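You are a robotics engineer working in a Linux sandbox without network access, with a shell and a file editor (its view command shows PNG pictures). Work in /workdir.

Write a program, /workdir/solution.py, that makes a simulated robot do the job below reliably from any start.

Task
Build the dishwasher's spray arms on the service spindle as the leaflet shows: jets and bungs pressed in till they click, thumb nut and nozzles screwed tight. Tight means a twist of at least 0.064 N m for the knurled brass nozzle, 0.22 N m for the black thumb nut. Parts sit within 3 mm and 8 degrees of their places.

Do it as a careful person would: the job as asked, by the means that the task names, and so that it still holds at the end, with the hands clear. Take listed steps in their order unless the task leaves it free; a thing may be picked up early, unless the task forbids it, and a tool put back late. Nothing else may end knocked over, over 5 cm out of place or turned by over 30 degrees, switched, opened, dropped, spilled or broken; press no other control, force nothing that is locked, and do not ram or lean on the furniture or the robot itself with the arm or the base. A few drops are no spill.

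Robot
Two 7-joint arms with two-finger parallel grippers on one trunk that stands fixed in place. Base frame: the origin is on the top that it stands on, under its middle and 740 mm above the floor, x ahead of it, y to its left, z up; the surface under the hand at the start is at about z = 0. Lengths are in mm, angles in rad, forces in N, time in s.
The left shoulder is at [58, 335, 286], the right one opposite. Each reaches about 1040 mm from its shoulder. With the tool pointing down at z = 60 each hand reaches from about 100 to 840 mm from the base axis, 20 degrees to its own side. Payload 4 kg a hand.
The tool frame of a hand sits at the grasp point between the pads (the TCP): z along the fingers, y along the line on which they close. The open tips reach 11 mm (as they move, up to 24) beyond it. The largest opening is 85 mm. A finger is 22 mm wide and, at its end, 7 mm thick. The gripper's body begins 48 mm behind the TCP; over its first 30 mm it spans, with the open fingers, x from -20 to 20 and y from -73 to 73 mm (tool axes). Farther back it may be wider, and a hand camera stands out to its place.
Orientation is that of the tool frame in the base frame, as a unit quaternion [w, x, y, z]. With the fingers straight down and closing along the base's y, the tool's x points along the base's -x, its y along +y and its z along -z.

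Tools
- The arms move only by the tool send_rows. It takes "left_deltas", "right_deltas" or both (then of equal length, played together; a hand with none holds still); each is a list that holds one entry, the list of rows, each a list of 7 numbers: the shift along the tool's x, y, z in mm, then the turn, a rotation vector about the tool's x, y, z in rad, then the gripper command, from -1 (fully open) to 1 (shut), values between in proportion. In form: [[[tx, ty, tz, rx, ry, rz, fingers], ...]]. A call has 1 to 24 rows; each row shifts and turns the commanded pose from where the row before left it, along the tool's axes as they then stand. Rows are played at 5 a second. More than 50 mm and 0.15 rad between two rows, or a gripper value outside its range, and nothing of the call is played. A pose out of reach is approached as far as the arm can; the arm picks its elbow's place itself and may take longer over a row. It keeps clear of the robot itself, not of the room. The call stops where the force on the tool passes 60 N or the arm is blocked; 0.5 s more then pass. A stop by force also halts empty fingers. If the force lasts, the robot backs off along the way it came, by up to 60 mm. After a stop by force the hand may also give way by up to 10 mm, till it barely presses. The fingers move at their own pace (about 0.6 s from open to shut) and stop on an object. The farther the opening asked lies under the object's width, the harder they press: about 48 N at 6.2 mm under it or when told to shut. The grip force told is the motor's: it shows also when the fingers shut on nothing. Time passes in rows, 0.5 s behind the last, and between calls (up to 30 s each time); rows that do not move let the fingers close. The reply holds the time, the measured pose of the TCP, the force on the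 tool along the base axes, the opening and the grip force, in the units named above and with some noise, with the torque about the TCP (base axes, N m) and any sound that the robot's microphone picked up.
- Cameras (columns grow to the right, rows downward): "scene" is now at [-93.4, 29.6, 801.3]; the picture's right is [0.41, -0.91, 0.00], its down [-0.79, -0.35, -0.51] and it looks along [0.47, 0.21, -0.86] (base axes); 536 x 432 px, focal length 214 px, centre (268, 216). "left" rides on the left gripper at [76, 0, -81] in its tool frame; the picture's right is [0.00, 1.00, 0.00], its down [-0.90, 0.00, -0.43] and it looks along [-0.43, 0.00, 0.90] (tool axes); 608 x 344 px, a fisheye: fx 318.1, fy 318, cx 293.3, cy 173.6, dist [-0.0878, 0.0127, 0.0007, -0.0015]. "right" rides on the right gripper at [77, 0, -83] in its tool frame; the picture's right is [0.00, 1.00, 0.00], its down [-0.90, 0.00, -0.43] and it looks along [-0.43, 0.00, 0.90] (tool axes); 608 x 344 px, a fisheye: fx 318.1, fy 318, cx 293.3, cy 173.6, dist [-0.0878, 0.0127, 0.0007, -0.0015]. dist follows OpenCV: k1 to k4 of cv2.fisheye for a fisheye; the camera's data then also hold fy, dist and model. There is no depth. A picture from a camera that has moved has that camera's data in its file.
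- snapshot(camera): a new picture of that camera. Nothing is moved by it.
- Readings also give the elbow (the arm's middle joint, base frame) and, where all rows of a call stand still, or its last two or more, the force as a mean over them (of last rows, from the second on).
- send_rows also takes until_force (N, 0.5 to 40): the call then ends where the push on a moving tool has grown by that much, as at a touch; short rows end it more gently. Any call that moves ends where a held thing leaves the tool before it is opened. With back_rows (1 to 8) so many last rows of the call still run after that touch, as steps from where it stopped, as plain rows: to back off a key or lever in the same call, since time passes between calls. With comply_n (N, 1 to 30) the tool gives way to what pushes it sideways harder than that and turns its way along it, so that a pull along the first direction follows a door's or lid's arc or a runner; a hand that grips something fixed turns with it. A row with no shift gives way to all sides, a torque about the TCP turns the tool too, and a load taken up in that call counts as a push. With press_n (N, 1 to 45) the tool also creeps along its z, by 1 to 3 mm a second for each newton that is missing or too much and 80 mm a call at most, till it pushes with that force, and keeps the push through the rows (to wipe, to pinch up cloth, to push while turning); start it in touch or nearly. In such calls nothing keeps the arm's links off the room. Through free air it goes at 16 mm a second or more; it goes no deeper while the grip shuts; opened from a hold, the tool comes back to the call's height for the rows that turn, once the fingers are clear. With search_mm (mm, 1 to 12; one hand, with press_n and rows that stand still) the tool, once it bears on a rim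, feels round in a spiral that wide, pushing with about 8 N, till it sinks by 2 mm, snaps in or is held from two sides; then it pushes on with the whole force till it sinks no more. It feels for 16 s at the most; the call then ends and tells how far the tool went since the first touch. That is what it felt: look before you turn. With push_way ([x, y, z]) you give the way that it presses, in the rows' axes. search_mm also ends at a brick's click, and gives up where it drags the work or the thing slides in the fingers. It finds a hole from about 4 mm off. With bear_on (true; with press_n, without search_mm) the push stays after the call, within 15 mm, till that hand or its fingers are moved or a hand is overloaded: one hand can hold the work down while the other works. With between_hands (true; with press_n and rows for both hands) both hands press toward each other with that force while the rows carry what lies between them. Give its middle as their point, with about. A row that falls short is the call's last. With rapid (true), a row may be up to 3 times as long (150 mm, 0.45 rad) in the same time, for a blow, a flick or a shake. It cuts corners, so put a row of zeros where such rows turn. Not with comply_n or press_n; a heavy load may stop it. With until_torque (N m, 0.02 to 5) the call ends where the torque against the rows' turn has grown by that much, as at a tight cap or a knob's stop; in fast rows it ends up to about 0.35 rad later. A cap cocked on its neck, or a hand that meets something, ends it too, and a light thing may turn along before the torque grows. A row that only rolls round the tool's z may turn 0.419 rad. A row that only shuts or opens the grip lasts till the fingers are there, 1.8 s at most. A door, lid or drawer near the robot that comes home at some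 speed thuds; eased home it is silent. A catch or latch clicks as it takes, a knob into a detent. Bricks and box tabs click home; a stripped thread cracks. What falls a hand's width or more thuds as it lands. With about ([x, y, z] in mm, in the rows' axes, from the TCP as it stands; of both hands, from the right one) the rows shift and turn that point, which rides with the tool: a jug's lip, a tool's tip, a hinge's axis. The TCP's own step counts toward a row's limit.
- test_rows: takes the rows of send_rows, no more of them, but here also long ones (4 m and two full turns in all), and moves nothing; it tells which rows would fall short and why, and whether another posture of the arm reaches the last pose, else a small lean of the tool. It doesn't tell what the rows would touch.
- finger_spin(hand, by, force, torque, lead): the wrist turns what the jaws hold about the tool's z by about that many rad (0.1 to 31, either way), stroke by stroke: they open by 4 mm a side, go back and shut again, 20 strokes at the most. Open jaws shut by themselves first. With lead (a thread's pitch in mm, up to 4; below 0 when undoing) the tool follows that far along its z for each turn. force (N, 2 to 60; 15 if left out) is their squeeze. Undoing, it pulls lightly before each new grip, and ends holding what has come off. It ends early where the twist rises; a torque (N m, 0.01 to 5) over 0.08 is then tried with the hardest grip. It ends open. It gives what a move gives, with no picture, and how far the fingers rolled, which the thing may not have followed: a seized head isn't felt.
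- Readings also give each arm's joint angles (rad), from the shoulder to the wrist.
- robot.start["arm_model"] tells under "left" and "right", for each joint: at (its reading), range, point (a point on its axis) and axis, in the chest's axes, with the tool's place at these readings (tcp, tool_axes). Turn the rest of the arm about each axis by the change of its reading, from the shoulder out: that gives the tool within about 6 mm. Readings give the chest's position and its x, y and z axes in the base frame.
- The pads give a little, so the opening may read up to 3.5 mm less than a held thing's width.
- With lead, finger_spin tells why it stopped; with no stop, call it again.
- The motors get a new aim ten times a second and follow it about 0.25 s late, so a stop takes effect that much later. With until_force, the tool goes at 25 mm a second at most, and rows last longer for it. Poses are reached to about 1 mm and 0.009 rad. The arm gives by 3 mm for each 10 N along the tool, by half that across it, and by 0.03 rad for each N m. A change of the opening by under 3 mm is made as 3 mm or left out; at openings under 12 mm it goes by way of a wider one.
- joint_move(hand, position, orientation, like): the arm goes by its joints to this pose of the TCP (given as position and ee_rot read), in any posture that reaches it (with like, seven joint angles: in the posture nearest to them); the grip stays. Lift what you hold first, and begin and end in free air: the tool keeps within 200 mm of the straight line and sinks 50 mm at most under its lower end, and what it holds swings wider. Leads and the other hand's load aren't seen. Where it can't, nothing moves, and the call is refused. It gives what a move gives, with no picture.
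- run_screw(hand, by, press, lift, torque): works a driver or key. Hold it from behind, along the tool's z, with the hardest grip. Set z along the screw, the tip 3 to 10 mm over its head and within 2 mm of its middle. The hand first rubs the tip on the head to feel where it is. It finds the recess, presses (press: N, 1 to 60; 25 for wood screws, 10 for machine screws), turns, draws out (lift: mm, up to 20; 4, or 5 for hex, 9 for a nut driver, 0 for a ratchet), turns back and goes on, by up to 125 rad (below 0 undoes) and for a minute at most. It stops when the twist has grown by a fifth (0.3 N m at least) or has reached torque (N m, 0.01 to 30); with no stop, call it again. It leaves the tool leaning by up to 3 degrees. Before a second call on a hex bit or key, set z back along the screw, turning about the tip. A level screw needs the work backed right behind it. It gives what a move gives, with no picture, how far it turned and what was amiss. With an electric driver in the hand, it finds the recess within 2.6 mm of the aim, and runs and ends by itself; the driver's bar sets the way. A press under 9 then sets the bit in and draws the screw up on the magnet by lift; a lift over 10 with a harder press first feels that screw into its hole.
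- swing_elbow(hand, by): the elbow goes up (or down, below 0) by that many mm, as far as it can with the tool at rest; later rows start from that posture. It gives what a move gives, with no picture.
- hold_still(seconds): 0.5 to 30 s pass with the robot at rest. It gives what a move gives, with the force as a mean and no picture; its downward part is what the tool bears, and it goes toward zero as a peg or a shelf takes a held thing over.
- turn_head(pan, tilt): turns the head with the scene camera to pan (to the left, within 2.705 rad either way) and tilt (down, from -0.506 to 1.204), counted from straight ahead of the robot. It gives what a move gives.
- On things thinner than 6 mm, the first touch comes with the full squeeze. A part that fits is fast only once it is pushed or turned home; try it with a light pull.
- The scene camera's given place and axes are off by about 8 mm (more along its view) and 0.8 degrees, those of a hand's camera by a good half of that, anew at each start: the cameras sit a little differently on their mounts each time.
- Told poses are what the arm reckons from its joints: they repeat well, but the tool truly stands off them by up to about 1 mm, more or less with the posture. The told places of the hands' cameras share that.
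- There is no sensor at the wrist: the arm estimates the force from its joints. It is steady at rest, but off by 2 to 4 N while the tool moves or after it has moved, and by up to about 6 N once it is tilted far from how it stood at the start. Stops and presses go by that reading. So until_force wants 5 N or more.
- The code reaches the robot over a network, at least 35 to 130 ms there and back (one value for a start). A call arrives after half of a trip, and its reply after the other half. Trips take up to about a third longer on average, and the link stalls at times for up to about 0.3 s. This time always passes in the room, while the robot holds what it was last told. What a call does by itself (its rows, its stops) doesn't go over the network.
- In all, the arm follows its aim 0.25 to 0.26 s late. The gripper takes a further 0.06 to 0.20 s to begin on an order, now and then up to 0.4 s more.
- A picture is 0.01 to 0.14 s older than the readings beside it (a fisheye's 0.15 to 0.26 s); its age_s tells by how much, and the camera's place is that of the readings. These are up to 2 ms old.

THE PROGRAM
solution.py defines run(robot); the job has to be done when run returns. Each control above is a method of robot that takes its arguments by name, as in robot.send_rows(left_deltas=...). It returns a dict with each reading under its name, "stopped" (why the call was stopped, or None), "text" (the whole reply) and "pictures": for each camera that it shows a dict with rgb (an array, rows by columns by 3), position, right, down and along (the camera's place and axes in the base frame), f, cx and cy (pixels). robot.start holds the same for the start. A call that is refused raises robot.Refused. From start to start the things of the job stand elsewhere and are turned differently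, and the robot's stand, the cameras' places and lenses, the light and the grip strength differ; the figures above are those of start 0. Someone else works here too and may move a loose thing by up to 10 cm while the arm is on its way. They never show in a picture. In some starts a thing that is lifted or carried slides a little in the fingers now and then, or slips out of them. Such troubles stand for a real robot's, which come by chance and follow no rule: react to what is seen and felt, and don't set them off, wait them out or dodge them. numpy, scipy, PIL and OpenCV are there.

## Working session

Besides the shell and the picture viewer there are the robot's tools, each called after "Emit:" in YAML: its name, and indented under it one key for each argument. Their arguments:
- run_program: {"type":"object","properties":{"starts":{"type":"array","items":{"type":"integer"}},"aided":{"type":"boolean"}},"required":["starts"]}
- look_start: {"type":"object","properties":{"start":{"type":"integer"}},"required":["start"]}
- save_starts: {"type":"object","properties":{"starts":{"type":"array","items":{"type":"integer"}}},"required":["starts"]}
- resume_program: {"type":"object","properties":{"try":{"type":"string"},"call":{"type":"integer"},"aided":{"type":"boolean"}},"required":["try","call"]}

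Start 0 reads:
time: 0.0
left_position: [361.8, 557.4, 384.7]
left_ee_rot: [0.0, 0.0, 1.0, 0.0]
left_force: [0.0, 0.0, 0.0]
left_wrist_torque: [0.0, 0.0, 0.0]
left_opening: 85.3
left_grasp_force: 0.0
left_joint angles: [-0.368, 0.148, 0.34, 1.454, -0.051, 1.548, -2.435]
left_elbow: [118.0, 359.0, 702.2]
right_position: [373.0, 47.1, 270.1]
right_ee_rot: [0.001, 0.0, 1.0, 0.001]
right_force: [0.0, 0.0, 0.0]
right_wrist_torque: [0.0, 0.0, 0.0]
right_opening: 85.3
right_grasp_force: 0.1
right_joint angles: [0.876, 0.459, 0.002, 1.381, -0.002, 1.3, 2.267]
right_elbow: [182.9, -189.9, 662.8]
chest position: [0.0, -0.0, 285.7]
chest axes: [[1.0, 0.0, 0.0], [0.0, 1.0, 0.0], [0.0, 0.0, 1.0]]
head pan, tilt: [0.417, 1.033]
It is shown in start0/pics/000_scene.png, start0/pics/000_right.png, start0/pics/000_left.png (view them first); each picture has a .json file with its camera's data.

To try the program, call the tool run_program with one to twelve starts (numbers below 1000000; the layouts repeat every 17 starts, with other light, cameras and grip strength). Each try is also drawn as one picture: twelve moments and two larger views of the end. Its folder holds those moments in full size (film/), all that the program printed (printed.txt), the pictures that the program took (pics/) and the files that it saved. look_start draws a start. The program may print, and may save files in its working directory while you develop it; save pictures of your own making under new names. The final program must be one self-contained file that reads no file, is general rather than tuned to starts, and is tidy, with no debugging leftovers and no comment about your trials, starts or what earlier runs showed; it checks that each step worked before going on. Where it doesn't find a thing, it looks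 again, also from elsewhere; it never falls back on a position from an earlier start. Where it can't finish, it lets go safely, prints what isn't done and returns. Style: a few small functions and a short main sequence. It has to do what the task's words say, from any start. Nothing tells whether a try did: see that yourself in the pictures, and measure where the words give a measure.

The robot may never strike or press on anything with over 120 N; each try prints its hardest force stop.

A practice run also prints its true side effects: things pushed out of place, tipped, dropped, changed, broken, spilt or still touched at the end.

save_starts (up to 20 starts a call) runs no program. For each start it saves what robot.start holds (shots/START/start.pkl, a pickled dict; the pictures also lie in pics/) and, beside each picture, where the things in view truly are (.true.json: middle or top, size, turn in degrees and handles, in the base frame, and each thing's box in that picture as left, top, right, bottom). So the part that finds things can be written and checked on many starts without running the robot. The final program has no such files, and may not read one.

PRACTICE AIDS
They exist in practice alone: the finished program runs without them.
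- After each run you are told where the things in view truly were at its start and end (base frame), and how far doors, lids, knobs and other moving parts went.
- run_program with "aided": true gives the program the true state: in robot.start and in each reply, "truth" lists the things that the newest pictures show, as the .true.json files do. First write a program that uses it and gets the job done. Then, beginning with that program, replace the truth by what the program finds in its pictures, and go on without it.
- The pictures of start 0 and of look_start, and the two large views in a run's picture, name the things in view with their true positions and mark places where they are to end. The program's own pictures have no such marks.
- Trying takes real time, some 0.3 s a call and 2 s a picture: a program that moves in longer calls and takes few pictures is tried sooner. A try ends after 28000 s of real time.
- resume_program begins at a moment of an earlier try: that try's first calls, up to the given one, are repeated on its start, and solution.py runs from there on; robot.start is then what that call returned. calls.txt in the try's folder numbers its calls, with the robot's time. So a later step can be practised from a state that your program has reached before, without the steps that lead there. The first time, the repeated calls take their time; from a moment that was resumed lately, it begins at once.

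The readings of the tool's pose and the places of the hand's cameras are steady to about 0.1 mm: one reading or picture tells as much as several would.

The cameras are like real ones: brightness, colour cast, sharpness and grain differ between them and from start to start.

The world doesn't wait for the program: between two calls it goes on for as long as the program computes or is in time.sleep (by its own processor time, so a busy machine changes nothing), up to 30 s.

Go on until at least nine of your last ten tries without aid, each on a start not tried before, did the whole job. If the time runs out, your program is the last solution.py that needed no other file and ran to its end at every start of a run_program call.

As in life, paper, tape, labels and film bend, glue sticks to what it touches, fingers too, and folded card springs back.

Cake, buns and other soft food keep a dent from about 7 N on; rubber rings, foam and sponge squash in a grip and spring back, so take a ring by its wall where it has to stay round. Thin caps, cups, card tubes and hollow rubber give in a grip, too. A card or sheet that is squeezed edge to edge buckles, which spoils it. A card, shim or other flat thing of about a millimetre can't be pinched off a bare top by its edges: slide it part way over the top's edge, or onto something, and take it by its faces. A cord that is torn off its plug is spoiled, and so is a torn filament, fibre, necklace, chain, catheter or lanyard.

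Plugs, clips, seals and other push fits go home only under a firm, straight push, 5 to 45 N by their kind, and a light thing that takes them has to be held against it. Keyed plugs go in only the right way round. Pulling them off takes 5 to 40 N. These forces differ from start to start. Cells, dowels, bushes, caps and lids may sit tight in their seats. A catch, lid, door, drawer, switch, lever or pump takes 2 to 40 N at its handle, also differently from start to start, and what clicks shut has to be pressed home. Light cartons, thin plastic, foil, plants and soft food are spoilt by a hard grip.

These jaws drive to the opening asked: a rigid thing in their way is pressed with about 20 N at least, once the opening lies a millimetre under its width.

```bash
cd /workdir; ls -laR . | head -50; cat start0/pics/*.json; nproc; free -g; python3 -c "import cv2, numpy, scipy; print(cv2.__version__, numpy.__version__, scipy.__version__)"
```

```text
.:
total 16
drwxr-xr-x  4 agent agent 4096 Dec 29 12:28 .
drwxr-xr-x 22 root  root  4096 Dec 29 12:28 ..
drwxr-xr-x  2 agent agent 4096 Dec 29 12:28 pics
drwxr-xr-x  3 agent agent 4096 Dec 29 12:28 start0

./pics:
total 8
drwxr-xr-x 2 agent agent 4096 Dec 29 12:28 .
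drwxr-xr-x 4 agent agent 4096 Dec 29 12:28 ..

./start0:
total 12
drwxr-xr-x 3 agent agent 4096 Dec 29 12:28 .
drwxr-xr-x 4 agent agent 4096 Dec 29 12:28 ..
drwxr-xr-x 2 agent agent 4096 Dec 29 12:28 pics

./start0/pics:
total 1060
drwxr-xr-x 2 agent agent   4096 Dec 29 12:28 .
drwxr-xr-x 3 agent agent   4096 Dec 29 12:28 ..
-rw-r--r-- 1 agent agent    270 Jan  1  1970 000_left.json
-rw-r--r-- 1 agent agent 314086 Jan  1  1970 000_left.png
-rw-r--r-- 1 agent agent    268 Jan  1  1970 000_right.json
-rw-r--r-- 1 agent agent 370007 Jan  1  1970 000_right.png
-rw-r--r-- 1 agent agent    193 Jan  1  1970 000_scene.json
-rw-r--r-- 1 agent agent 373856 Jan  1  1970 000_scene.png
{"position": [286.0, 557.2, 464.5], "right": [0.0013, 1.0, 0.0001], "down": [0.9022, -0.0013, 0.4315], "along": [0.4315, -0.0004, -0.9022], "f": 318.1, "cx": 293.3, "cy": 173.6, "fy": 318.0, "dist": [-0.0878, 0.0127, 0.0007, -0.0015], "model": "fisheye", "age_s": 0.174}{"position": [296.0, 46.0, 352.9], "right": [0.0013, 1.0, 0.0015], "down": [0.9019, -0.0017, 0.4319], "along": [0.4319, 0.0008, -0.9019], "f": 318.1, "cx": 293.3, "cy": 173.6, "fy": 318.0, "dist": [-0.0878, 0.0127, 0.0007, -0.0015], "model": "fisheye", "age_s": 0.201}{"position": [-93.4, 29.6, 801.3], "right": [0.4057, -0.914, 0.0], "down": [-0.7853, -0.3486, -0.5116], "along": [0.4676, 0.2076, -0.8592], "f": 213.8, "cx": 268.0, "cy": 216.0, "age_s": 0.025}2
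               total        used        free      shared  buff/cache   available
Mem:               3           0           3           0           0           3
Swap:              0           0           0
4.12.0 2.3.5 1.16.1
```

View /workdir/start0/pics/000_scene.png

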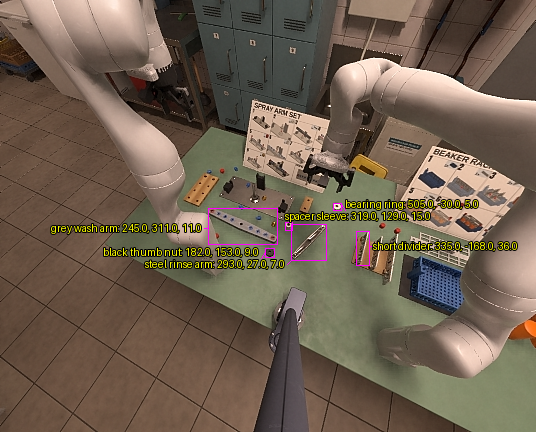

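View /workdir/start0/pics/000_right.png

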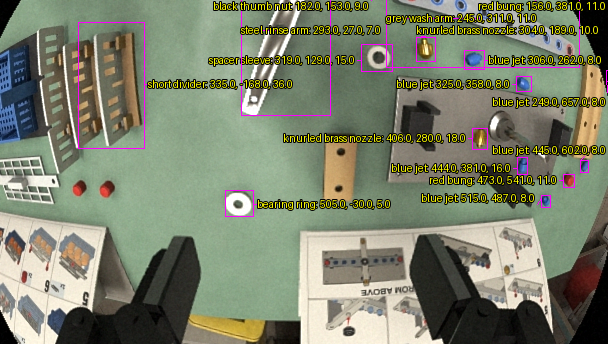

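View /workdir/start0/pics/000_left.png

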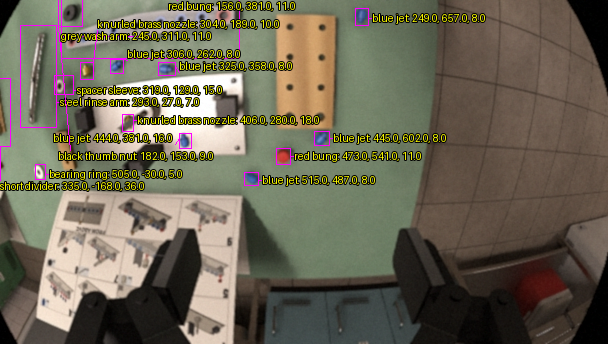

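Emit:
save_starts:
  starts: [0,1,2,3,4,5,6,7,8,9,10,11,12,13,14,15,16]

```text
shots/0: start.pkl, pics/000_scene.true.json, pics/000_right.true.json, pics/000_left.true.json
shots/1: start.pkl, pics/000_scene.true.json, pics/000_right.true.json, pics/000_left.true.json
shots/2: start.pkl, pics/000_scene.true.json, pics/000_right.true.json, pics/000_left.true.json
shots/3: start.pkl, pics/000_scene.true.json, pics/000_right.true.json, pics/000_left.true.json
shots/4: start.pkl, pics/000_scene.true.json, pics/000_right.true.json, pics/000_left.true.json
shots/5: start.pkl, pics/000_scene.true.json, pics/000_right.true.json, pics/000_left.true.json
shots/6: start.pkl, pics/000_scene.true.json, pics/000_right.true.json, pics/000_left.true.json
shots/7: start.pkl, pics/000_scene.true.json, pics/000_right.true.json, pics/000_left.true.json
shots/8: start.pkl, pics/000_scene.true.json, pics/000_right.true.json, pics/000_left.true.json
shots/9: start.pkl, pics/000_scene.true.json, pics/000_right.true.json, pics/000_left.true.json
shots/10: start.pkl, pics/000_scene.true.json, pics/000_right.true.json, pics/000_left.true.json
shots/11: start.pkl, pics/000_scene.true.json, pics/000_right.true.json, pics/000_left.true.json
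shots/12: start.pkl, pics/000_scene.true.json, pics/000_right.true.json, pics/000_left.true.json
shots/13: start.pkl, pics/000_scene.true.json, pics/000_right.true.json, pics/000_left.true.json
shots/14: start.pkl, pics/000_scene.true.json, pics/000_right.true.json, pics/000_left.true.json
shots/15: start.pkl, pics/000_scene.true.json, pics/000_right.true.json, pics/000_left.true.json
shots/16: start.pkl, pics/000_scene.true.json, pics/000_right.true.json, pics/000_left.true.json
```

Emit:
look_start:
  start: 1

```text
time: 0.0
left_position: [468.1, 275.5, 321.2]
left_ee_rot: [0.0, 0.0, 1.0, 0.0]
left_force: [0.0, 0.0, 0.0]
left_wrist_torque: [0.0, 0.0, 0.0]
left_opening: 85.2
left_grasp_force: 0.0
left_joint angles: [-0.665, 0.541, -1.309, 1.497, 0.524, 1.499, 2.499]
left_elbow: [220.0, 469.0, 649.9]
right_position: [438.3, -141.3, 352.0]
right_ee_rot: [0.0, 0.001, 1.0, 0.0]
right_force: [0.0, 0.0, 0.0]
right_wrist_torque: [0.0, 0.0, 0.0]
right_opening: 85.2
right_grasp_force: 0.0
right_joint angles: [0.056, 0.316, -0.576, 1.389, 0.171, 1.487, 2.517]
right_elbow: [188.0, -329.1, 687.2]
chest position: [-0.0, -0.0, 285.9]
chest axes: [[1.0, 0.0, 0.0], [0.0, 1.0, 0.0], [0.0, 0.0, 1.0]]
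head pan, tilt: [0.333, 1.084]
pictures: runs/002_start1/pics/000_scene.png, runs/002_start1/pics/000_right.png, runs/002_start1/pics/000_left.png
```

```bash
cd /workdir; ls -R shots/0 runs; cat shots/0/pics/*.true.json; python3 -c "
import pickle
d=pickle.load(open('shots/0/start.pkl','rb'))
for k,v in d.items():
    if k=='pictures':
        for c,p in v.items(): print(c,{a:(b.shape if hasattr(b,'shape') else b) for a,b in p.items()})
    else: print(k,':',v)
"
```

```text
runs:
002_start1

runs/002_start1:
pics

runs/002_start1/pics:
000_left.json
000_left.png
000_right.json
000_right.png
000_scene.json
000_scene.png

shots/0:
pics
start.pkl

shots/0/pics:
000_left.json
000_left.png
000_left.true.json
000_right.json
000_right.png
000_right.true.json
000_scene.json
000_scene.png
000_scene.true.json
{"time_s": 0.0, "things": [{"name": "bearing ring", "centre": [505.0, -30.0, 5.0], "size": [34.0, 34.0, 9.0], "yaw": 156.0, "tilt": 0, "foot_top_z": [0.0, 9.0], "box": [35, 164, 45, 179]}, {"name": "grey wash arm", "centre": [245.0, 311.0, 11.0], "size": [324.0, 41.0, 22.0], "yaw": -92.0, "tilt": 0, "foot_top_z": [0.0, 22.0], "box": [61, -2, 239, 58]}, {"name": "spacer sleeve", "centre": [319.0, 129.0, 15.0], "size": [25.0, 25.0, 30.0], "yaw": 95.0, "tilt": 0, "foot_top_z": [0.0, 30.0], "box": [54, 75, 73, 94]}, {"name": "steel rinse arm", "centre": [293.0, 27.0, 7.0], "size": [200.0, 27.0, 14.0], "yaw": -21.0, "tilt": 0, "foot_top_z": [0.0, 14.0], "box": [20, 25, 56, 127]}, {"name": "blue jet", "centre": [306.0, 262.0, 8.0], "size": [16.0, 16.0, 23.0], "yaw": 116.0, "tilt": 90, "foot_top_z": [0.0, 16.0], "box": [110, 59, 123, 73]}, {"name": "blue jet", "centre": [325.0, 358.0, 8.0], "size": [16.0, 16.0, 23.0], "yaw": 77.0, "tilt": 90, "foot_top_z": [0.0, 16.0], "box": [158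, 62, 175, 75]}, {"name": "blue jet", "centre": [249.0, 657.0, 8.0], "size": [16.0, 16.0, 23.0], "yaw": -9.0, "tilt": 90, "foot_top_z": [0.0, 16.0], "box": [355, 8, 368, 25]}, {"name": "blue jet", "centre": [515.0, 487.0, 8.0], "size": [16.0, 16.0, 23.0], "yaw": -127.0, "tilt": 90, "foot_top_z": [0.0, 16.0], "box": [244, 172, 258, 185]}, {"name": "blue jet", "centre": [445.0, 602.0, 8.0], "size": [16.0, 16.0, 23.0], "yaw": 141.0, "tilt": 90, "foot_top_z": [0.0, 16.0], "box": [314, 131, 329, 145]}, {"name": "blue jet", "centre": [444.0, 381.0, 16.0], "size": [16.0, 16.0, 23.0], "yaw": -174.0, "tilt": 90, "foot_top_z": [8.0, 24.0], "box": [179, 133, 191, 148]}, {"name": "red bung", "centre": [473.0, 541.0, 11.0], "size": [21.0, 21.0, 22.0], "yaw": -35.0, "tilt": 0, "foot_top_z": [0.0, 22.0], "box": [276, 148, 290, 164]}, {"name": "red bung", "centre": [156.0, 381.0, 11.0], "size": [21.0, 21.0, 22.0], "yaw": 125.0, "tilt": 0, "foot_top_z": [0.0, 22.0], "box": [168, -41, 187, -24]}, {"name": "knurled brass nozzle", "centre": [304.0, 189.0, 10.0], "size": [19.0, 19.0, 25.0], "yaw": 9.0, "tilt": 90, "foot_top_z": [0.0, 19.0], "box": [80, 62, 93, 79]}, {"name": "knurled brass nozzle", "centre": [406.0, 280.0, 18.0], "size": [19.0, 19.0, 25.0], "yaw": -176.0, "tilt": 90, "foot_top_z": [8.0, 27.0], "box": [122, 114, 133, 131]}, {"name": "black thumb nut", "centre": [182.0, 153.0, 9.0], "size": [34.0, 34.0, 18.0], "yaw": -86.0, "tilt": 0, "foot_top_z": [0.0, 18.0], "box": [58, -1, 82, 26]}, {"name": "short divider", "centre": [335.0, -168.0, 36.0], "size": [131.0, 4.0, 56.0], "yaw": 0.0, "tilt": 0, "foot_top_z": [8.0, 64.0], "box": [-26, 78, 10, 146]}]}{"time_s": 0.0, "things": [{"name": "bearing ring", "centre": [505.0, -30.0, 5.0], "size": [34.0, 34.0, 9.0], "yaw": 156.0, "tilt":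 0, "foot_top_z": [0.0, 9.0], "box": [225, 190, 253, 216]}, {"name": "grey wash arm", "centre": [245.0, 311.0, 11.0], "size": [324.0, 41.0, 22.0], "yaw": -92.0, "tilt": 0, "foot_top_z": [0.0, 22.0], "box": [386, -25, 579, 67]}, {"name": "spacer sleeve", "centre": [319.0, 129.0, 15.0], "size": [25.0, 25.0, 30.0], "yaw": 95.0, "tilt": 0, "foot_top_z": [0.0, 30.0], "box": [361, 44, 392, 71]}, {"name": "steel rinse arm", "centre": [293.0, 27.0, 7.0], "size": [200.0, 27.0, 14.0], "yaw": -21.0, "tilt": 0, "foot_top_z": [0.0, 14.0], "box": [241, -50, 330, 115]}, {"name": "blue jet", "centre": [306.0, 262.0, 8.0], "size": [16.0, 16.0, 23.0], "yaw": 116.0, "tilt": 90, "foot_top_z": [0.0, 16.0], "box": [464, 50, 484, 69]}, {"name": "blue jet", "centre": [325.0, 358.0, 8.0], "size": [16.0, 16.0, 23.0], "yaw": 77.0, "tilt": 90, "foot_top_z": [0.0, 16.0], "box": [516, 76, 531, 91]}, {"name": "blue jet", "centre": [249.0, 657.0, 8.0], "size": [16.0, 16.0, 23.0], "yaw": -9.0, "tilt": 90, "foot_top_z": [0.0, 16.0], "box": [606, 70, 610, 81]}, {"name": "blue jet", "centre": [515.0, 487.0, 8.0], "size": [16.0, 16.0, 23.0], "yaw": -127.0, "tilt": 90, "foot_top_z": [0.0, 16.0], "box": [541, 195, 550, 207]}, {"name": "blue jet", "centre": [445.0, 602.0, 8.0], "size": [16.0, 16.0, 23.0], "yaw": 141.0, "tilt": 90, "foot_top_z": [0.0, 16.0], "box": [580, 160, 588, 172]}, {"name": "blue jet", "centre": [444.0, 381.0, 16.0], "size": [16.0, 16.0, 23.0], "yaw": -174.0, "tilt": 90, "foot_top_z": [8.0, 24.0], "box": [517, 157, 527, 174]}, {"name": "red bung", "centre": [473.0, 541.0, 11.0], "size": [21.0, 21.0, 22.0], "yaw": -35.0, "tilt": 0, "foot_top_z": [0.0, 22.0], "box": [563, 174, 574, 187]}, {"name": "red bung", "centre": [156.0, 381.0, 11.0], "size": [21.0, 21.0, 22.0], "yaw": 125.0, "tilt":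 0, "foot_top_z": [0.0, 22.0], "box": [522, -37, 549, -7]}, {"name": "knurled brass nozzle", "centre": [304.0, 189.0, 10.0], "size": [19.0, 19.0, 25.0], "yaw": 9.0, "tilt": 90, "foot_top_z": [0.0, 19.0], "box": [416, 37, 435, 61]}, {"name": "knurled brass nozzle", "centre": [406.0, 280.0, 18.0], "size": [19.0, 19.0, 25.0], "yaw": -176.0, "tilt": 90, "foot_top_z": [8.0, 27.0], "box": [472, 128, 487, 149]}, {"name": "black thumb nut", "centre": [182.0, 153.0, 9.0], "size": [34.0, 34.0, 18.0], "yaw": -86.0, "tilt": 0, "foot_top_z": [0.0, 18.0], "box": [375, -69, 416, -35]}, {"name": "short divider", "centre": [335.0, -168.0, 36.0], "size": [131.0, 4.0, 56.0], "yaw": 0.0, "tilt": 0, "foot_top_z": [8.0, 64.0], "box": [78, 22, 144, 148]}]}{"time_s": 0.0, "things": [{"name": "bearing ring", "centre": [505.0, -30.0, 5.0], "size": [34.0, 34.0, 9.0], "yaw": 156.0, "tilt": 0, "foot_top_z": [0.0, 9.0], "box": [333, 203, 341, 210]}, {"name": "grey wash arm", "centre": [245.0, 311.0, 11.0], "size": [324.0, 41.0, 22.0], "yaw": -92.0, "tilt": 0, "foot_top_z": [0.0, 22.0], "box": [208, 208, 277, 244]}, {"name": "spacer sleeve", "centre": [319.0, 129.0, 15.0], "size": [25.0, 25.0, 30.0], "yaw": 95.0, "tilt": 0, "foot_top_z": [0.0, 30.0], "box": [285, 222, 292, 230]}, {"name": "steel rinse arm", "centre": [293.0, 27.0, 7.0], "size": [200.0, 27.0, 14.0], "yaw": -21.0, "tilt": 0, "foot_top_z": [0.0, 14.0], "box": [291, 224, 326, 260]}, {"name": "blue jet", "centre": [306.0, 262.0, 8.0], "size": [16.0, 16.0, 23.0], "yaw": 116.0, "tilt": 90, "foot_top_z": [0.0, 16.0]}, {"name": "blue jet", "centre": [325.0, 358.0, 8.0], "size": [16.0, 16.0, 23.0], "yaw": 77.0, "tilt": 90, "foot_top_z": [0.0, 16.0]}, {"name": "blue jet", "centre": [249.0, 657.0, 8.0], "size": [16.0, 16.0, 23.0], "yaw": -9.0, "tilt":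 90, "foot_top_z": [0.0, 16.0]}, {"name": "blue jet", "centre": [515.0, 487.0, 8.0], "size": [16.0, 16.0, 23.0], "yaw": -127.0, "tilt": 90, "foot_top_z": [0.0, 16.0]}, {"name": "blue jet", "centre": [445.0, 602.0, 8.0], "size": [16.0, 16.0, 23.0], "yaw": 141.0, "tilt": 90, "foot_top_z": [0.0, 16.0]}, {"name": "blue jet", "centre": [444.0, 381.0, 16.0], "size": [16.0, 16.0, 23.0], "yaw": -174.0, "tilt": 90, "foot_top_z": [8.0, 24.0]}, {"name": "red bung", "centre": [473.0, 541.0, 11.0], "size": [21.0, 21.0, 22.0], "yaw": -35.0, "tilt": 0, "foot_top_z": [0.0, 22.0]}, {"name": "red bung", "centre": [156.0, 381.0, 11.0], "size": [21.0, 21.0, 22.0], "yaw": 125.0, "tilt": 0, "foot_top_z": [0.0, 22.0]}, {"name": "knurled brass nozzle", "centre": [304.0, 189.0, 10.0], "size": [19.0, 19.0, 25.0], "yaw": 9.0, "tilt": 90, "foot_top_z": [0.0, 19.0]}, {"name": "knurled brass nozzle", "centre": [406.0, 280.0, 18.0], "size": [19.0, 19.0, 25.0], "yaw": -176.0, "tilt": 90, "foot_top_z": [8.0, 27.0]}, {"name": "black thumb nut", "centre": [182.0, 153.0, 9.0], "size": [34.0, 34.0, 18.0], "yaw": -86.0, "tilt": 0, "foot_top_z": [0.0, 18.0], "box": [265, 248, 274, 257]}, {"name": "short divider", "centre": [335.0, -168.0, 36.0], "size": [131.0, 4.0, 56.0], "yaw": 0.0, "tilt": 0, "foot_top_z": [8.0, 64.0], "box": [356, 231, 369, 265]}]}stopped : None
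text : time: 0.0
left_position: [361.8, 557.4, 384.7]
left_ee_rot: [0.0, 0.0, 1.0, 0.0]
left_force: [0.0, 0.0, 0.0]
left_wrist_torque: [0.0, 0.0, 0.0]
left_opening: 85.3
left_grasp_force: 0.0
left_joint angles: [-0.368, 0.148, 0.34, 1.454, -0.051, 1.548, -2.435]
left_elbow: [118.0, 359.0, 702.2]
right_position: [373.0, 47.1, 270.1]
right_ee_rot: [0.001, 0.0, 1.0, 0.001]
right_force: [0.0, 0.0, 0.0]
right_wrist_torque: [0.0, 0.0, 0.0]
right_opening: 85.3
right_grasp_force: 0.1
right_joint angles: [0.876, 0.459, 0.002, 1.381, -0.002, 1.3, 2.267]
right_elbow: [182.9, -189.9, 662.8]
chest position: [0.0, -0.0, 285.7]
chest axes: [[1.0, 0.0, 0.0], [0.0, 1.0, 0.0], [0.0, 0.0, 1.0]]
head pan, tilt: [0.417, 1.033]
time : 0.0
left_position : [361.8, 557.4, 384.7]
left_ee_rot : [0.0, 0.0, 1.0, 0.0]
left_force : [0.0, 0.0, 0.0]
left_wrist_torque : [0.0, 0.0, 0.0]
left_opening : 85.3
left_grasp_force : 0.0
left_joint angles : [-0.368, 0.148, 0.34, 1.454, -0.051, 1.548, -2.435]
left_elbow : [118.0, 359.0, 702.2]
right_position : [373.0, 47.1, 270.1]
right_ee_rot : [0.001, 0.0, 1.0, 0.001]
right_force : [0.0, 0.0, 0.0]
right_wrist_torque : [0.0, 0.0, 0.0]
right_opening : 85.3
right_grasp_force : 0.1
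right_joint angles : [0.876, 0.459, 0.002, 1.381, -0.002, 1.3, 2.267]
right_elbow : [182.9, -189.9, 662.8]
chest position : [0.0, -0.0, 285.7]
chest axes : [[1.0, 0.0, 0.0], [0.0, 1.0, 0.0], [0.0, 0.0, 1.0]]
head pan, tilt : [0.417, 1.033]
scene {'position': (3,), 'right': (3,), 'down': (3,), 'along': (3,), 'f': 213.8, 'cx': 268.0, 'cy': 216.0, 'age_s': 0.025, 'rgb': (432, 536, 3)}
right {'position': (3,), 'right': (3,), 'down': (3,), 'along': (3,), 'f': 318.1, 'cx': 293.3, 'cy': 173.6, 'fy': 318.0, 'dist': (4,), 'model': 'fisheye', 'age_s': 0.201, 'rgb': (344, 608, 3)}
left {'position': (3,), 'right': (3,), 'down': (3,), 'along': (3,), 'f': 318.1, 'cx': 293.3, 'cy': 173.6, 'fy': 318.0, 'dist': (4,), 'model': 'fisheye', 'age_s': 0.174, 'rgb': (344, 608, 3)}
arm_model : {'left': {'at': [-0.36914, 0.14853, 0.33947, 1.45351, -0.04992, 1.54741, -2.43473], 'range': [[-3.05433, 3.05433], [-2.19911, 2.19911], [-3.05433, 3.05433], [0.03491, 2.53073], [-3.05433, 3.05433], [-2.04204, 2.04204], [-3.05433, 3.05433]], 'point': [[60.0, 330.0, -128.3], [58.1, 335.0, 0.0], [84.8, 352.2, 208.1], [118.0, 358.6, 415.8], [280.6, 489.0, 410.8], [361.3, 557.6, 408.3], [361.6, 557.4, 240.9]], 'axis': [[0.0, 0.0, -1.0], [-0.3608, 0.9326, 0.0], [0.1381, 0.0534, 0.989], [-0.6474, 0.7606, 0.0493], [0.7606, 0.6489, -0.0229], [-0.649, 0.7607, -0.0006], [0.0008, -0.0002, -1.0]], 'slides': [False, False, False, False, False, False, False], 'tcp': [361.7, 557.4, 98.8], 'tool_axes': [[-1.0, 0.0006, -0.0008], [0.0006, 1.0, -0.0002], [0.0008, -0.0002, -1.0]]}, 'right': {'at': [0.8765, 0.45902, 0.00209, 1.38073, -0.00087, 1.3001, 2.26683], 'range': [[-3.05433, 3.05433], [-2.19911, 2.19911], [-3.05433, 3.05433], [0.03491, 2.53073], [-3.05433, 3.05433], [-2.04204, 2.04204], [-3.05433, 3.05433]], 'point': [[60.0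, -330.0, -128.3], [64.1, -333.4, 0.0], [128.7, -265.9, 188.6], [183.4, -190.2, 377.2], [307.4, -32.0, 321.8], [372.8, 46.5, 293.7], [372.9, 46.8, 126.2]], 'axis': [[0.0, 0.0, 1.0], [-0.7685, 0.6399, 0.0], [-0.2835, -0.3405, -0.8965], [-0.7672, 0.6414, -0.001], [-0.6185, -0.7395, 0.2658], [-0.7671, 0.6416, -0.0001], [-0.0011, -0.0012, 1.0]], 'slides': [False, False, False, False, False, False, False], 'tcp': [373.1, 47.0, -15.8], 'tool_axes': [[-1.0, 0.0006, -0.0011], [0.0006, 1.0, 0.0012], [0.0011, 0.0012, -1.0]]}}
```

View /workdir/runs/002_start1/pics/000_scene.png

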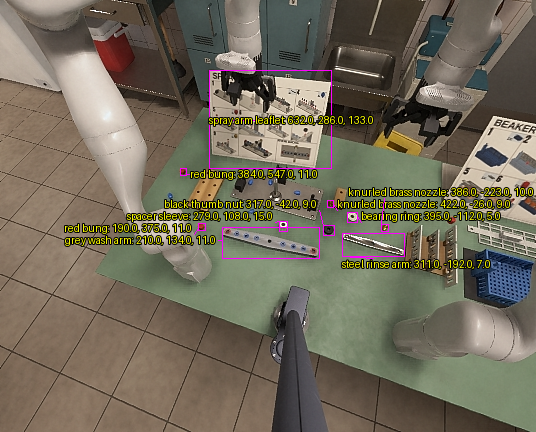

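View /workdir/runs/002_start1/pics/000_left.png

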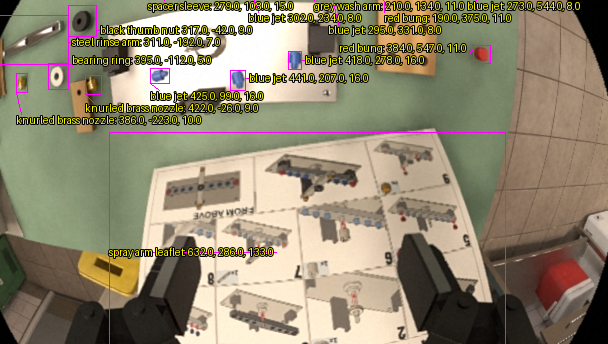

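```bash
cd /workdir; mkdir -p tmp; cat > ov.py <<'E'
import pickle, json, cv2, numpy as np
for s in range(17):
    d=pickle.load(open(f'shots/{s}/start.pkl','rb'))
    print('==',s,d['left_position'],d['right_position'],d['head pan, tilt'],d['chest position'])
    seen={}
    for c in ['scene','left','right']:
        for t in json.load(open(f'shots/{s}/pics/000_{c}.true.json'))['things']:
            seen[(t['name'],tuple(t.get('centre',t.get('top',[]))))]=t
    for k,t in sorted(seen.items()):
        print('   ',{a:b for a,b in t.items() if a not in('box',)})
E
python3 ov.py | sed "s/'//g; s/\.0//g" | head -150
python3 - <<'E'
import pickle, cv2, numpy as np
ims=[]
for s in range(17):
    d=pickle.load(open(f'/workdir/shots/{s}/start.pkl','rb'))
    im=d['pictures']['scene']['rgb'][:,:,::-1].copy()
    cv2.putText(im,str(s),(5,25),0,1,(0,255,255),2)
    ims.append(im)
    print(im.shape)
ims.append(ims[0]*0)
for k in range(3):
    g=ims[k*6:k*6+6]
    cv2.imwrite(f'/workdir/tmp/ov{k}.png',np.vstack([np.hstack(g[:3]),np.hstack(g[3:])]))
E
```

```text
== 0 [361.8, 557.4, 384.7] [373, 47.1, 270.1] [0.417, 133] [0, -0, 285.7]
    {name: bearing ring, centre: [505, -30, 5], size: [34, 34, 9], yaw: 156, tilt: 0, foot_top_z: [0, 9]}
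    {name: black thumb nut, centre: [182, 153, 9], size: [34, 34, 18], yaw: -86, tilt: 0, foot_top_z: [0, 18]}
    {name: blue jet, centre: [249, 657, 8], size: [16, 16, 23], yaw: -9, tilt: 90, foot_top_z: [0, 16]}
    {name: blue jet, centre: [306, 262, 8], size: [16, 16, 23], yaw: 116, tilt: 90, foot_top_z: [0, 16]}
    {name: blue jet, centre: [325, 358, 8], size: [16, 16, 23], yaw: 77, tilt: 90, foot_top_z: [0, 16]}
    {name: blue jet, centre: [444, 381, 16], size: [16, 16, 23], yaw: -174, tilt: 90, foot_top_z: [8, 24]}
    {name: blue jet, centre: [445, 602, 8], size: [16, 16, 23], yaw: 141, tilt: 90, foot_top_z: [0, 16]}
    {name: blue jet, centre: [515, 487, 8], size: [16, 16, 23], yaw: -127, tilt: 90, foot_top_z: [0, 16]}
    {name: grey wash arm, centre: [245, 311, 11], size: [324, 41, 22], yaw: -92, tilt: 0, foot_top_z: [0, 22]}
    {name: knurled brass nozzle, centre: [304, 189, 10], size: [19, 19, 25], yaw: 9, tilt: 90, foot_top_z: [0, 19]}
    {name: knurled brass nozzle, centre: [406, 280, 18], size: [19, 19, 25], yaw: -176, tilt: 90, foot_top_z: [8, 27]}
    {name: red bung, centre: [156, 381, 11], size: [21, 21, 22], yaw: 125, tilt: 0, foot_top_z: [0, 22]}
    {name: red bung, centre: [473, 541, 11], size: [21, 21, 22], yaw: -35, tilt: 0, foot_top_z: [0, 22]}
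    {name: short divider, centre: [335, -168, 36], size: [131, 4, 56], yaw: 0, tilt: 0, foot_top_z: [8, 64]}
    {name: spacer sleeve, centre: [319, 129, 15], size: [25, 25, 30], yaw: 95, tilt: 0, foot_top_z: [0, 30]}
    {name: steel rinse arm, centre: [293, 27, 7], size: [200, 27, 14], yaw: -21, tilt: 0, foot_top_z: [0, 14]}
== 1 [468.1, 275.5, 321.2] [438.3, -141.3, 352] [0.333, 184] [-0, -0, 285.9]
    {name: bearing ring, centre: [395, -112, 5], size: [34, 34, 9], yaw: -52, tilt: 0, foot_top_z: [0, 9]}
    {name: black thumb nut, centre: [317, -42, 9], size: [34, 34, 18], yaw: 148, tilt: 0, foot_top_z: [0, 18]}
    {name: blue jet, centre: [273, 544, 8], size: [16, 16, 23], yaw: 40, tilt: 90, foot_top_z: [0, 16]}
    {name: blue jet, centre: [295, 331, 8], size: [16, 16, 23], yaw: -122, tilt: 90, foot_top_z: [0, 16]}
    {name: blue jet, centre: [302, 234, 8], size: [16, 16, 23], yaw: 123, tilt: 90, foot_top_z: [0, 16]}
    {name: blue jet, centre: [418, 278, 16], size: [16, 16, 23], yaw: -94, tilt: 90, foot_top_z: [5, 27]}
    {name: blue jet, centre: [425, 99, 16], size: [16, 16, 23], yaw: 98, tilt: 90, foot_top_z: [8, 24]}
    {name: blue jet, centre: [441, 207, 16], size: [16, 16, 23], yaw: 14, tilt: 90, foot_top_z: [8, 24]}
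    {name: grey wash arm, centre: [210, 134, 11], size: [324, 41, 22], yaw: -86, tilt: 0, foot_top_z: [0, 22]}
    {name: knurled brass nozzle, centre: [386, -223, 10], size: [19, 19, 25], yaw: 164, tilt: 90, foot_top_z: [0, 19]}
    {name: knurled brass nozzle, centre: [422, -26, 9], size: [19, 19, 25], yaw: 105, tilt: 90, foot_top_z: [-2, 21]}
    {name: red bung, centre: [190, 375, 11], size: [21, 21, 22], yaw: 110, tilt: 0, foot_top_z: [0, 22]}
    {name: red bung, centre: [384, 547, 11], size: [21, 21, 22], yaw: -129, tilt: 0, foot_top_z: [0, 22]}
    {name: spacer sleeve, centre: [279, 108, 15], size: [25, 25, 30], yaw: 171, tilt: 0, foot_top_z: [0, 30]}
    {name: spray arm leaflet, centre: [632, 286, 133], size: [420, 193, 265], yaw: -82, tilt: 0, foot_top_z: [0, 265]}
    {name: steel rinse arm, centre: [311, -192, 7], size: [200, 27, 14], yaw: 90, tilt: 0, foot_top_z: [0, 14]}
== 2 [412.3, 203.6, 377.4] [363.4, -96.7, 343.1] [-086, 1.176] [-0.2, -0, 285.8]
    {name: bearing ring, centre: [512, -237, 5], size: [34, 34, 9], yaw: 132, tilt: 0, foot_top_z: [0, 9]}
    {name: black thumb nut, centre: [238, -59, 9], size: [34, 34, 18], yaw: -175, tilt: 0, foot_top_z: [0, 18]}
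    {name: blue jet, centre: [283, 417, 8], size: [16, 16, 23], yaw: 119, tilt: 90, foot_top_z: [0, 16]}
    {name: blue jet, centre: [350, 247, 8], size: [16, 16, 23], yaw: -7, tilt: 90, foot_top_z: [0, 16]}
    {name: blue jet, centre: [405, 156, 16], size: [16, 16, 23], yaw: 179, tilt: 90, foot_top_z: [8, 24]}
    {name: blue jet, centre: [422, 109, 16], size: [16, 16, 23], yaw: 30, tilt: 90, foot_top_z: [8, 24]}
    {name: blue jet, centre: [489, 320, 8], size: [16, 16, 23], yaw: -126, tilt: 90, foot_top_z: [0, 16]}
    {name: blue jet, centre: [520, 277, 8], size: [16, 16, 23], yaw: 174, tilt: 90, foot_top_z: [0, 16]}
    {name: grey wash arm, centre: [198, 127, 11], size: [324, 41, 22], yaw: -127, tilt: 0, foot_top_z: [0, 22]}
    {name: knurled brass nozzle, centre: [298, -80, 10], size: [19, 19, 25], yaw: 161, tilt: 90, foot_top_z: [0, 19]}
    {name: knurled brass nozzle, centre: [522, 180, 10], size: [19, 19, 25], yaw: 109, tilt: 90, foot_top_z: [0, 19]}
    {name: red bung, centre: [179, 382, 11], size: [21, 21, 22], yaw: -91, tilt: 0, foot_top_z: [0, 22]}
    {name: red bung, centre: [200, 325, 11], size: [21, 21, 22], yaw: -154, tilt: 0, foot_top_z: [0, 22]}
    {name: spacer sleeve, centre: [117, -223, 15], size: [25, 25, 30], yaw: 91, tilt: 0, foot_top_z: [0, 30]}
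    {name: spray arm leaflet, centre: [656, 60, 133], size: [420, 193, 265], yaw: -92, tilt: 0, foot_top_z: [0, 265]}
    {name: steel rinse arm, centre: [329, -236, 7], size: [200, 27, 14], yaw: 57, tilt: 0, foot_top_z: [0, 14]}
== 3 [430.9, 161.6, 304.7] [410.1, -207.3, 347.7] [065, 1.201] [-0, -0, 285.7]
    {name: bearing ring, centre: [253, -77, 5], size: [34, 34, 9], yaw: 86, tilt: 0, foot_top_z: [0, 9]}
    {name: black thumb nut, centre: [206, -290, 9], size: [34, 34, 18], yaw: 156, tilt: 0, foot_top_z: [0, 18]}
    {name: blue jet, centre: [233, 303, 8], size: [16, 16, 23], yaw: 123, tilt: 90, foot_top_z: [0, 16]}
    {name: blue jet, centre: [425, 14, 16], size: [16, 16, 23], yaw: 69, tilt: 90, foot_top_z: [8, 24]}
    {name: blue jet, centre: [465, 385, 8], size: [16, 16, 23], yaw: 125, tilt: 90, foot_top_z: [0, 16]}
    {name: blue jet, centre: [474, 303, 8], size: [16, 16, 23], yaw: -59, tilt: 90, foot_top_z: [0, 16]}
    {name: blue jet, centre: [497, 197, 8], size: [16, 16, 23], yaw: -4, tilt: 90, foot_top_z: [0, 16]}
    {name: blue jet, centre: [515, 150, 8], size: [16, 16, 23], yaw: -138, tilt: 90, foot_top_z: [-1, 17]}
    {name: grey wash arm, centre: [170, 116, 11], size: [324, 41, 22], yaw: -60, tilt: 0, foot_top_z: [0, 22]}
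    {name: knurled brass nozzle, centre: [242, -196, 10], size: [19, 19, 25], yaw: 41, tilt: 90, foot_top_z: [0, 19]}
    {name: knurled brass nozzle, centre: [403, -173, 9], size: [19, 19, 25], yaw: 178, tilt: 90, foot_top_z: [-2, 21]}
    {name: red bung, centre: [157, 351, 11], size: [21, 21, 22], yaw: -125, tilt: 0, foot_top_z: [0, 22]}
    {name: red bung, centre: [356, 425, 11], size: [21, 21, 22], yaw: 132, tilt: 0, foot_top_z: [0, 22]}
    {name: spacer sleeve, centre: [361, -279, 15], size: [25, 25, 30], yaw: -112, tilt: 0, foot_top_z: [0, 30]}
    {name: spray arm leaflet, centre: [627, 181, 133], size: [420, 193, 265], yaw: -89, tilt: 0, foot_top_z: [0, 265]}
    {name: steel rinse arm, centre: [472, -316, 7], size: [200, 27, 14], yaw: 97, tilt: 0, foot_top_z: [0, 14]}
== 4 [424.3, 423.9, 364.2] [375.6, -8.8, 323.6] [0.112, 1.159] [0.1, 0.1, 285.8]
    {name: bearing ring, centre: [135, 34, 5], size: [34, 34, 9], yaw: 47, tilt: 0, foot_top_z: [0, 9]}
    {name: black thumb nut, centre: [156, -91, 9], size: [34, 34, 18], yaw: 170, tilt: 0, foot_top_z: [0, 18]}
    {name: blue jet, centre: [164, 251, 8], size: [16, 16, 23], yaw: -78, tilt: 90, foot_top_z: [0, 16]}
    {name: blue jet, centre: [239, 218, 8], size: [16, 16, 23], yaw: -103, tilt: 90, foot_top_z: [0, 16]}
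    {name: blue jet, centre: [264, 59, 8], size: [16, 16, 23], yaw: 76, tilt: 90, foot_top_z: [0, 16]}
    {name: blue jet, centre: [308, 440, 8], size: [16, 16, 23], yaw: -71, tilt: 90, foot_top_z: [0, 16]}
    {name: blue jet, centre: [362, 226, 16], size: [16, 16, 23], yaw: 127, tilt: 90, foot_top_z: [8, 24]}
    {name: blue jet, centre: [371, 119, 16], size: [16, 16, 23], yaw: 81, tilt: 90, foot_top_z: [8, 24]}
    {name: grey wash arm, centre: [150, 137, 11], size: [324, 41, 22], yaw: 7, tilt: 0, foot_top_z: [0, 22]}
    {name: knurled brass nozzle, centre: [313, -34, 10], size: [19, 19, 25], yaw: -137, tilt: 90, foot_top_z: [-4, 23]}
    {name: knurled brass nozzle, centre: [518, 158, 10], size: [19, 19, 25], yaw: 178, tilt: 90, foot_top_z: [0, 19]}
    {name: red bung, centre: [225, 375, 10], size: [21, 21, 22], yaw: -105, tilt: 90, foot_top_z: [-2, 23]}
    {name: red bung, centre: [355, 382, 11], size: [21, 21, 22], yaw: 147, tilt: 0, foot_top_z: [0, 22]}
    {name: spacer sleeve, centre: [482, -356, 15], size: [25, 25, 30], yaw: 115, tilt: 0, foot_top_z: [0, 30]}
    {name: spray arm leaflet, centre: [653, 56, 133], size: [420, 193, 265], yaw: -91, tilt: 0, foot_top_z: [0, 265]}
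    {name: steel rinse arm, centre: [221, -163, 7], size: [200, 27, 14], yaw: -83, tilt: 0, foot_top_z: [0, 14]}
== 5 [440.3, 132.3, 333.2] [430.8, -331.3, 303.7] [012, 177] [0.1, -0, 285.9]
    {name: bearing ring, centre: [199, -173, 5], size: [34, 34, 9], yaw: -158, tilt: 0, foot_top_z: [0, 9]}
    {name: black thumb nut, centre: [205, -256, 9], size: [34, 34, 18], yaw: -137, tilt: 0, foot_top_z: [0, 18]}
    {name: blue jet, centre: [172, 271, 8], size: [16, 16, 23], yaw: 151, tilt: 90, foot_top_z: [0, 16]}
    {name: blue jet, centre: [259, 249, 8], size: [16, 16, 23], yaw: 93, tilt: 90, foot_top_z: [0, 16]}
    {name: blue jet, centre: [300, -38, 8], size: [16, 16, 23], yaw: -48, tilt: 90, foot_top_z: [0, 16]}
    {name: blue jet, centre: [323, 154, 8], size: [16, 16, 23], yaw: -101, tilt: 90, foot_top_z: [0, 16]}
    {name: blue jet, centre: [326, 222, 8], size: [16, 16, 23], yaw: 50, tilt: 90, foot_top_z: [0, 16]}
    {name: blue jet, centre: [510, 277, 8], size: [16, 16, 23], yaw: -61, tilt: 90, foot_top_z: [0, 16]}
    {name: grey wash arm, centre: [148, 63, 11], size: [324, 41, 22], yaw: 96, tilt: 0, foot_top_z: [0, 22]}
    {name: knurled brass nozzle, centre: [332, -134, 10], size: [19, 19, 25], yaw: -52, tilt: 90, foot_top_z: [0, 19]}
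    {name: knurled brass nozzle, centre: [484, -214, 10], size: [19, 19, 25], yaw: -146, tilt: 90, foot_top_z: [0, 19]}
    {name: red bung, centre: [253, 422, 11], size: [21, 21, 22], yaw: 88, tilt: 0, foot_top_z: [0, 22]}
    {name: red bung, centre: [493, 342, 11], size: [21, 21, 22], yaw: -35, tilt: 0, foot_top_z: [0, 22]}
    {name: short divider, centre: [335, -418, 36], size: [131, 4, 56], yaw: 0, tilt: 0, foot_top_z: [8, 64]}
    {name: spacer sleeve, centre: [236, 67, 15], size: [25, 25, 30], yaw: -51, tilt: 0, foot_top_z: [0, 30]}
    {name: steel rinse arm, centre: [382, -291, 7], size: [200, 27, 14], yaw: 108, tilt: 0, foot_top_z: [0, 14]}
== 6 [62.4, 676.1, 355.5] [375.1, 21.2, 332.6] [0.88, 0.972] [-0.2, -0.1, 285.8]
    {name: bearing ring, centre: [198, 680, 5], size: [34, 34, 9], yaw: -49, tilt: 0, foot_top_z: [0, 9]}
    {name: black thumb nut, centre: [472, 333, 9], size: [34, 34, 18], yaw: 10, tilt: 0, foot_top_z: [0, 18]}
    {name: blue jet, centre: [145, 900, 8], size: [16, 16, 23], yaw: -29, tilt: 90, foot_top_z: [0, 16]}
    {name: blue jet, centre: [258, 651, 8], size: [16, 16, 23], yaw: 65, tilt: 90, foot_top_z: [0, 16]}
    {name: blue jet, centre: [313, 573, 16], size: [16, 16, 23], yaw: 49, tilt: 90, foot_top_z: [8, 24]}
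    {name: blue jet, centre: [366, 554, 16], size: [16, 16, 23], yaw: 152, tilt: 90, foot_top_z: [8, 24]}
    {name: blue jet, centre: [413, 685, 16], size: [16, 16, 23], yaw: -60, tilt: 90, foot_top_z: [8, 24]}
    {name: blue jet, centre: [431, 863, 8], size: [16, 16, 23], yaw: -128, tilt: 90, foot_top_z: [0, 16]}
    {name: grey wash arm, centre: [102, 517, 11], size: [324, 41, 22], yaw: 159, tilt: 0, foot_top_z: [0, 22]}
    {name: knurled brass nozzle, centre: [372, 714, 18], size: [19, 19, 25], yaw: 94, tilt: 90, foot_top_z: [8, 27]}
    {name: knurled brass nozzle, centre: [381, 621, 18], size: [19, 19, 25], yaw: 2, tilt: 90, foot_top_z: [8, 27]}
    {name: long divider, centre: [285, 28, 36], size: [199, 4, 56], yaw: 0, tilt: 0, foot_top_z: [8, 64]}
    {name: red bung, centre: [166, 854, 11], size: [21, 21, 22], yaw: 66, tilt: 0, foot_top_z: [0, 22]}
    {name: red bung, centre: [169, 774, 11], size: [21, 21, 22], yaw: -9, tilt: 0, foot_top_z: [0, 22]}
    {name: spacer sleeve, centre: [473, 692, 15], size: [25, 25, 30], yaw: -57, tilt: 0, foot_top_z: [0, 30]}
    {name: steel rinse arm, centre: [300, 311, 7], size: [200, 27, 14], yaw: -92, tilt: 0, foot_top_z: [0, 14]}
== 7 [359.1, 111.5, 368] [478.5, -259, 298.8] [03, 1.115] [-0.1, -0.1, 285.8]
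    {name: bearing ring, centre: [194, -336, 5], size: [34, 34, 9], yaw: -109, tilt: 0, foot_top_z: [0, 9]}
    {name: black thumb nut, centre: [217, -235, 9], size: [34, 34, 18], yaw: 73, tilt: 0, foot_top_z: [0, 18]}
    {name: blue jet, centre: [133, 264, 8], size: [16, 16, 23], yaw: 96, tilt: 90, foot_top_z: [0, 16]}
    {name: blue jet, centre: [185, 249, 8], size: [16, 16, 23], yaw: -117, tilt: 90, foot_top_z: [0, 16]}
    {name: blue jet, centre: [305, 49, 16], size: [16, 16, 23], yaw: 143, tilt: 90, foot_top_z: [8, 24]}
    {name: blue jet, centre: [349, -16, 16], size: [16, 16, 23], yaw: 28, tilt: 90, foot_top_z: [8, 24]}
    {name: blue jet, centre: [447, 365, 8], size: [16, 16, 23], yaw: -74, tilt: 90, foot_top_z: [0, 16]}
    {name: blue jet, centre: [459, 54, 8], size: [16, 16, 23], yaw: 15, tilt: 90, foot_top_z: [0, 16]}
    {name: grey wash arm, centre: [197, 0, 11], size: [324, 41, 22], yaw: -84, tilt: 0, foot_top_z: [0, 22]}
    {name: knurled brass nozzle, centre: [99, -164, 10], size: [19, 19, 25], yaw: 36, tilt: 90, foot_top_z: [0, 19]}
    {name: knurled brass nozzle, centre: [348, 50, 18], size: [19, 19, 25], yaw: -7, tilt: 90, foot_top_z: [8, 27]}
    {name: red bung, centre: [78, 128, 11], size: [21, 21, 22], yaw: 38, tilt: 0, foot_top_z: [0, 22]}
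    {name: red bung, centre: [524, 277, 11], size: [21, 21, 22], yaw: 164, tilt: 0, foot_top_z: [0, 22]}
    {name: spacer sleeve, centre: [290, -277, 15], size: [25, 25, 30], yaw: 153, tilt: 0, foot_top_z: [0, 30]}
    {name: spray arm leaflet, centre: [612, 9, 133], size: [420, 193, 265], yaw: -90, tilt: 0, foot_top_z: [0, 265]}
    {name: steel rinse arm, centre: [495, -336, 7], size: [200, 27, 14], yaw: 30, tilt: 0, foot_top_z: [0, 14]}
== 8 [362.1, 101.8, 370.4] [462.8, -285.1, 348.2] [-044, 177] [-0.1, 0, 285.6]
    {name: bearing ring, centre: [330, -247, 5], size: [34, 34, 9], yaw: -77, tilt: 0, foot_top_z: [0, 9]}
    {name: black thumb nut, centre: [509, -83, 9], size: [34, 34, 18], yaw: 128, tilt: 0, foot_top_z: [0, 18]}
    {name: blue jet, centre: [169, 44, 8], size: [16, 16, 23], yaw: 169, tilt: 90, foot_top_z: [0, 16]}
    {name: blue jet, centre: [256, 170, 8], size: [16, 16, 23], yaw: -155, tilt: 90, foot_top_z: [0, 16]}
    {name: blue jet, centre: [293, 369, 8], size: [16, 16, 23], yaw: 64, tilt: 90, foot_top_z: [0, 16]}
    {name: blue jet, centre: [304, 106, 8], size: [16, 16, 23], yaw: -73, tilt: 90, foot_top_z: [0, 16]}
    {name: blue jet, centre: [472, 43, 16], size: [16, 16, 23], yaw: -38, tilt: 90, foot_top_z: [8, 24]}
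    {name: blue jet, centre: [511, 98, 8], size: [16, 16, 23], yaw: 136, tilt: 90, foot_top_z: [0, 16]}
    {name: grey wash arm, centre: [255, -30, 11], size: [324, 41, 22], yaw: -90, tilt: 0, foot_top_z: [0, 22]}
    {name: knurled brass nozzle, centre: [167, -85, 10], size: [19, 19, 25], yaw: 141, tilt: 90, foot_top_z: [0, 19]}
    {name: knurled brass nozzle, centre: [340, -62, 17], size: [19, 19, 25], yaw: 71, tilt: 90, foot_top_z: [6, 29]}
    {name: red bung, centre: [69, 133, 11], size: [21, 21, 22], yaw: 54, tilt: 0, foot_top_z: [0, 22]}
    {name: red bung, centre: [95, 48, 11], size: [21, 21, 22], yaw: 26, tilt: 0, foot_top_z: [0, 22]}
(432, 536, 3)
(432, 536, 3)
(432, 536, 3)
(432, 536, 3)
(432, 536, 3)
(432, 536, 3)
(432, 536, 3)
(432, 536, 3)
(432, 536, 3)
(432, 536, 3)
(432, 536, 3)
(432, 536, 3)
(432, 536, 3)
(432, 536, 3)
(432, 536, 3)
(432, 536, 3)
(432, 536, 3)
```

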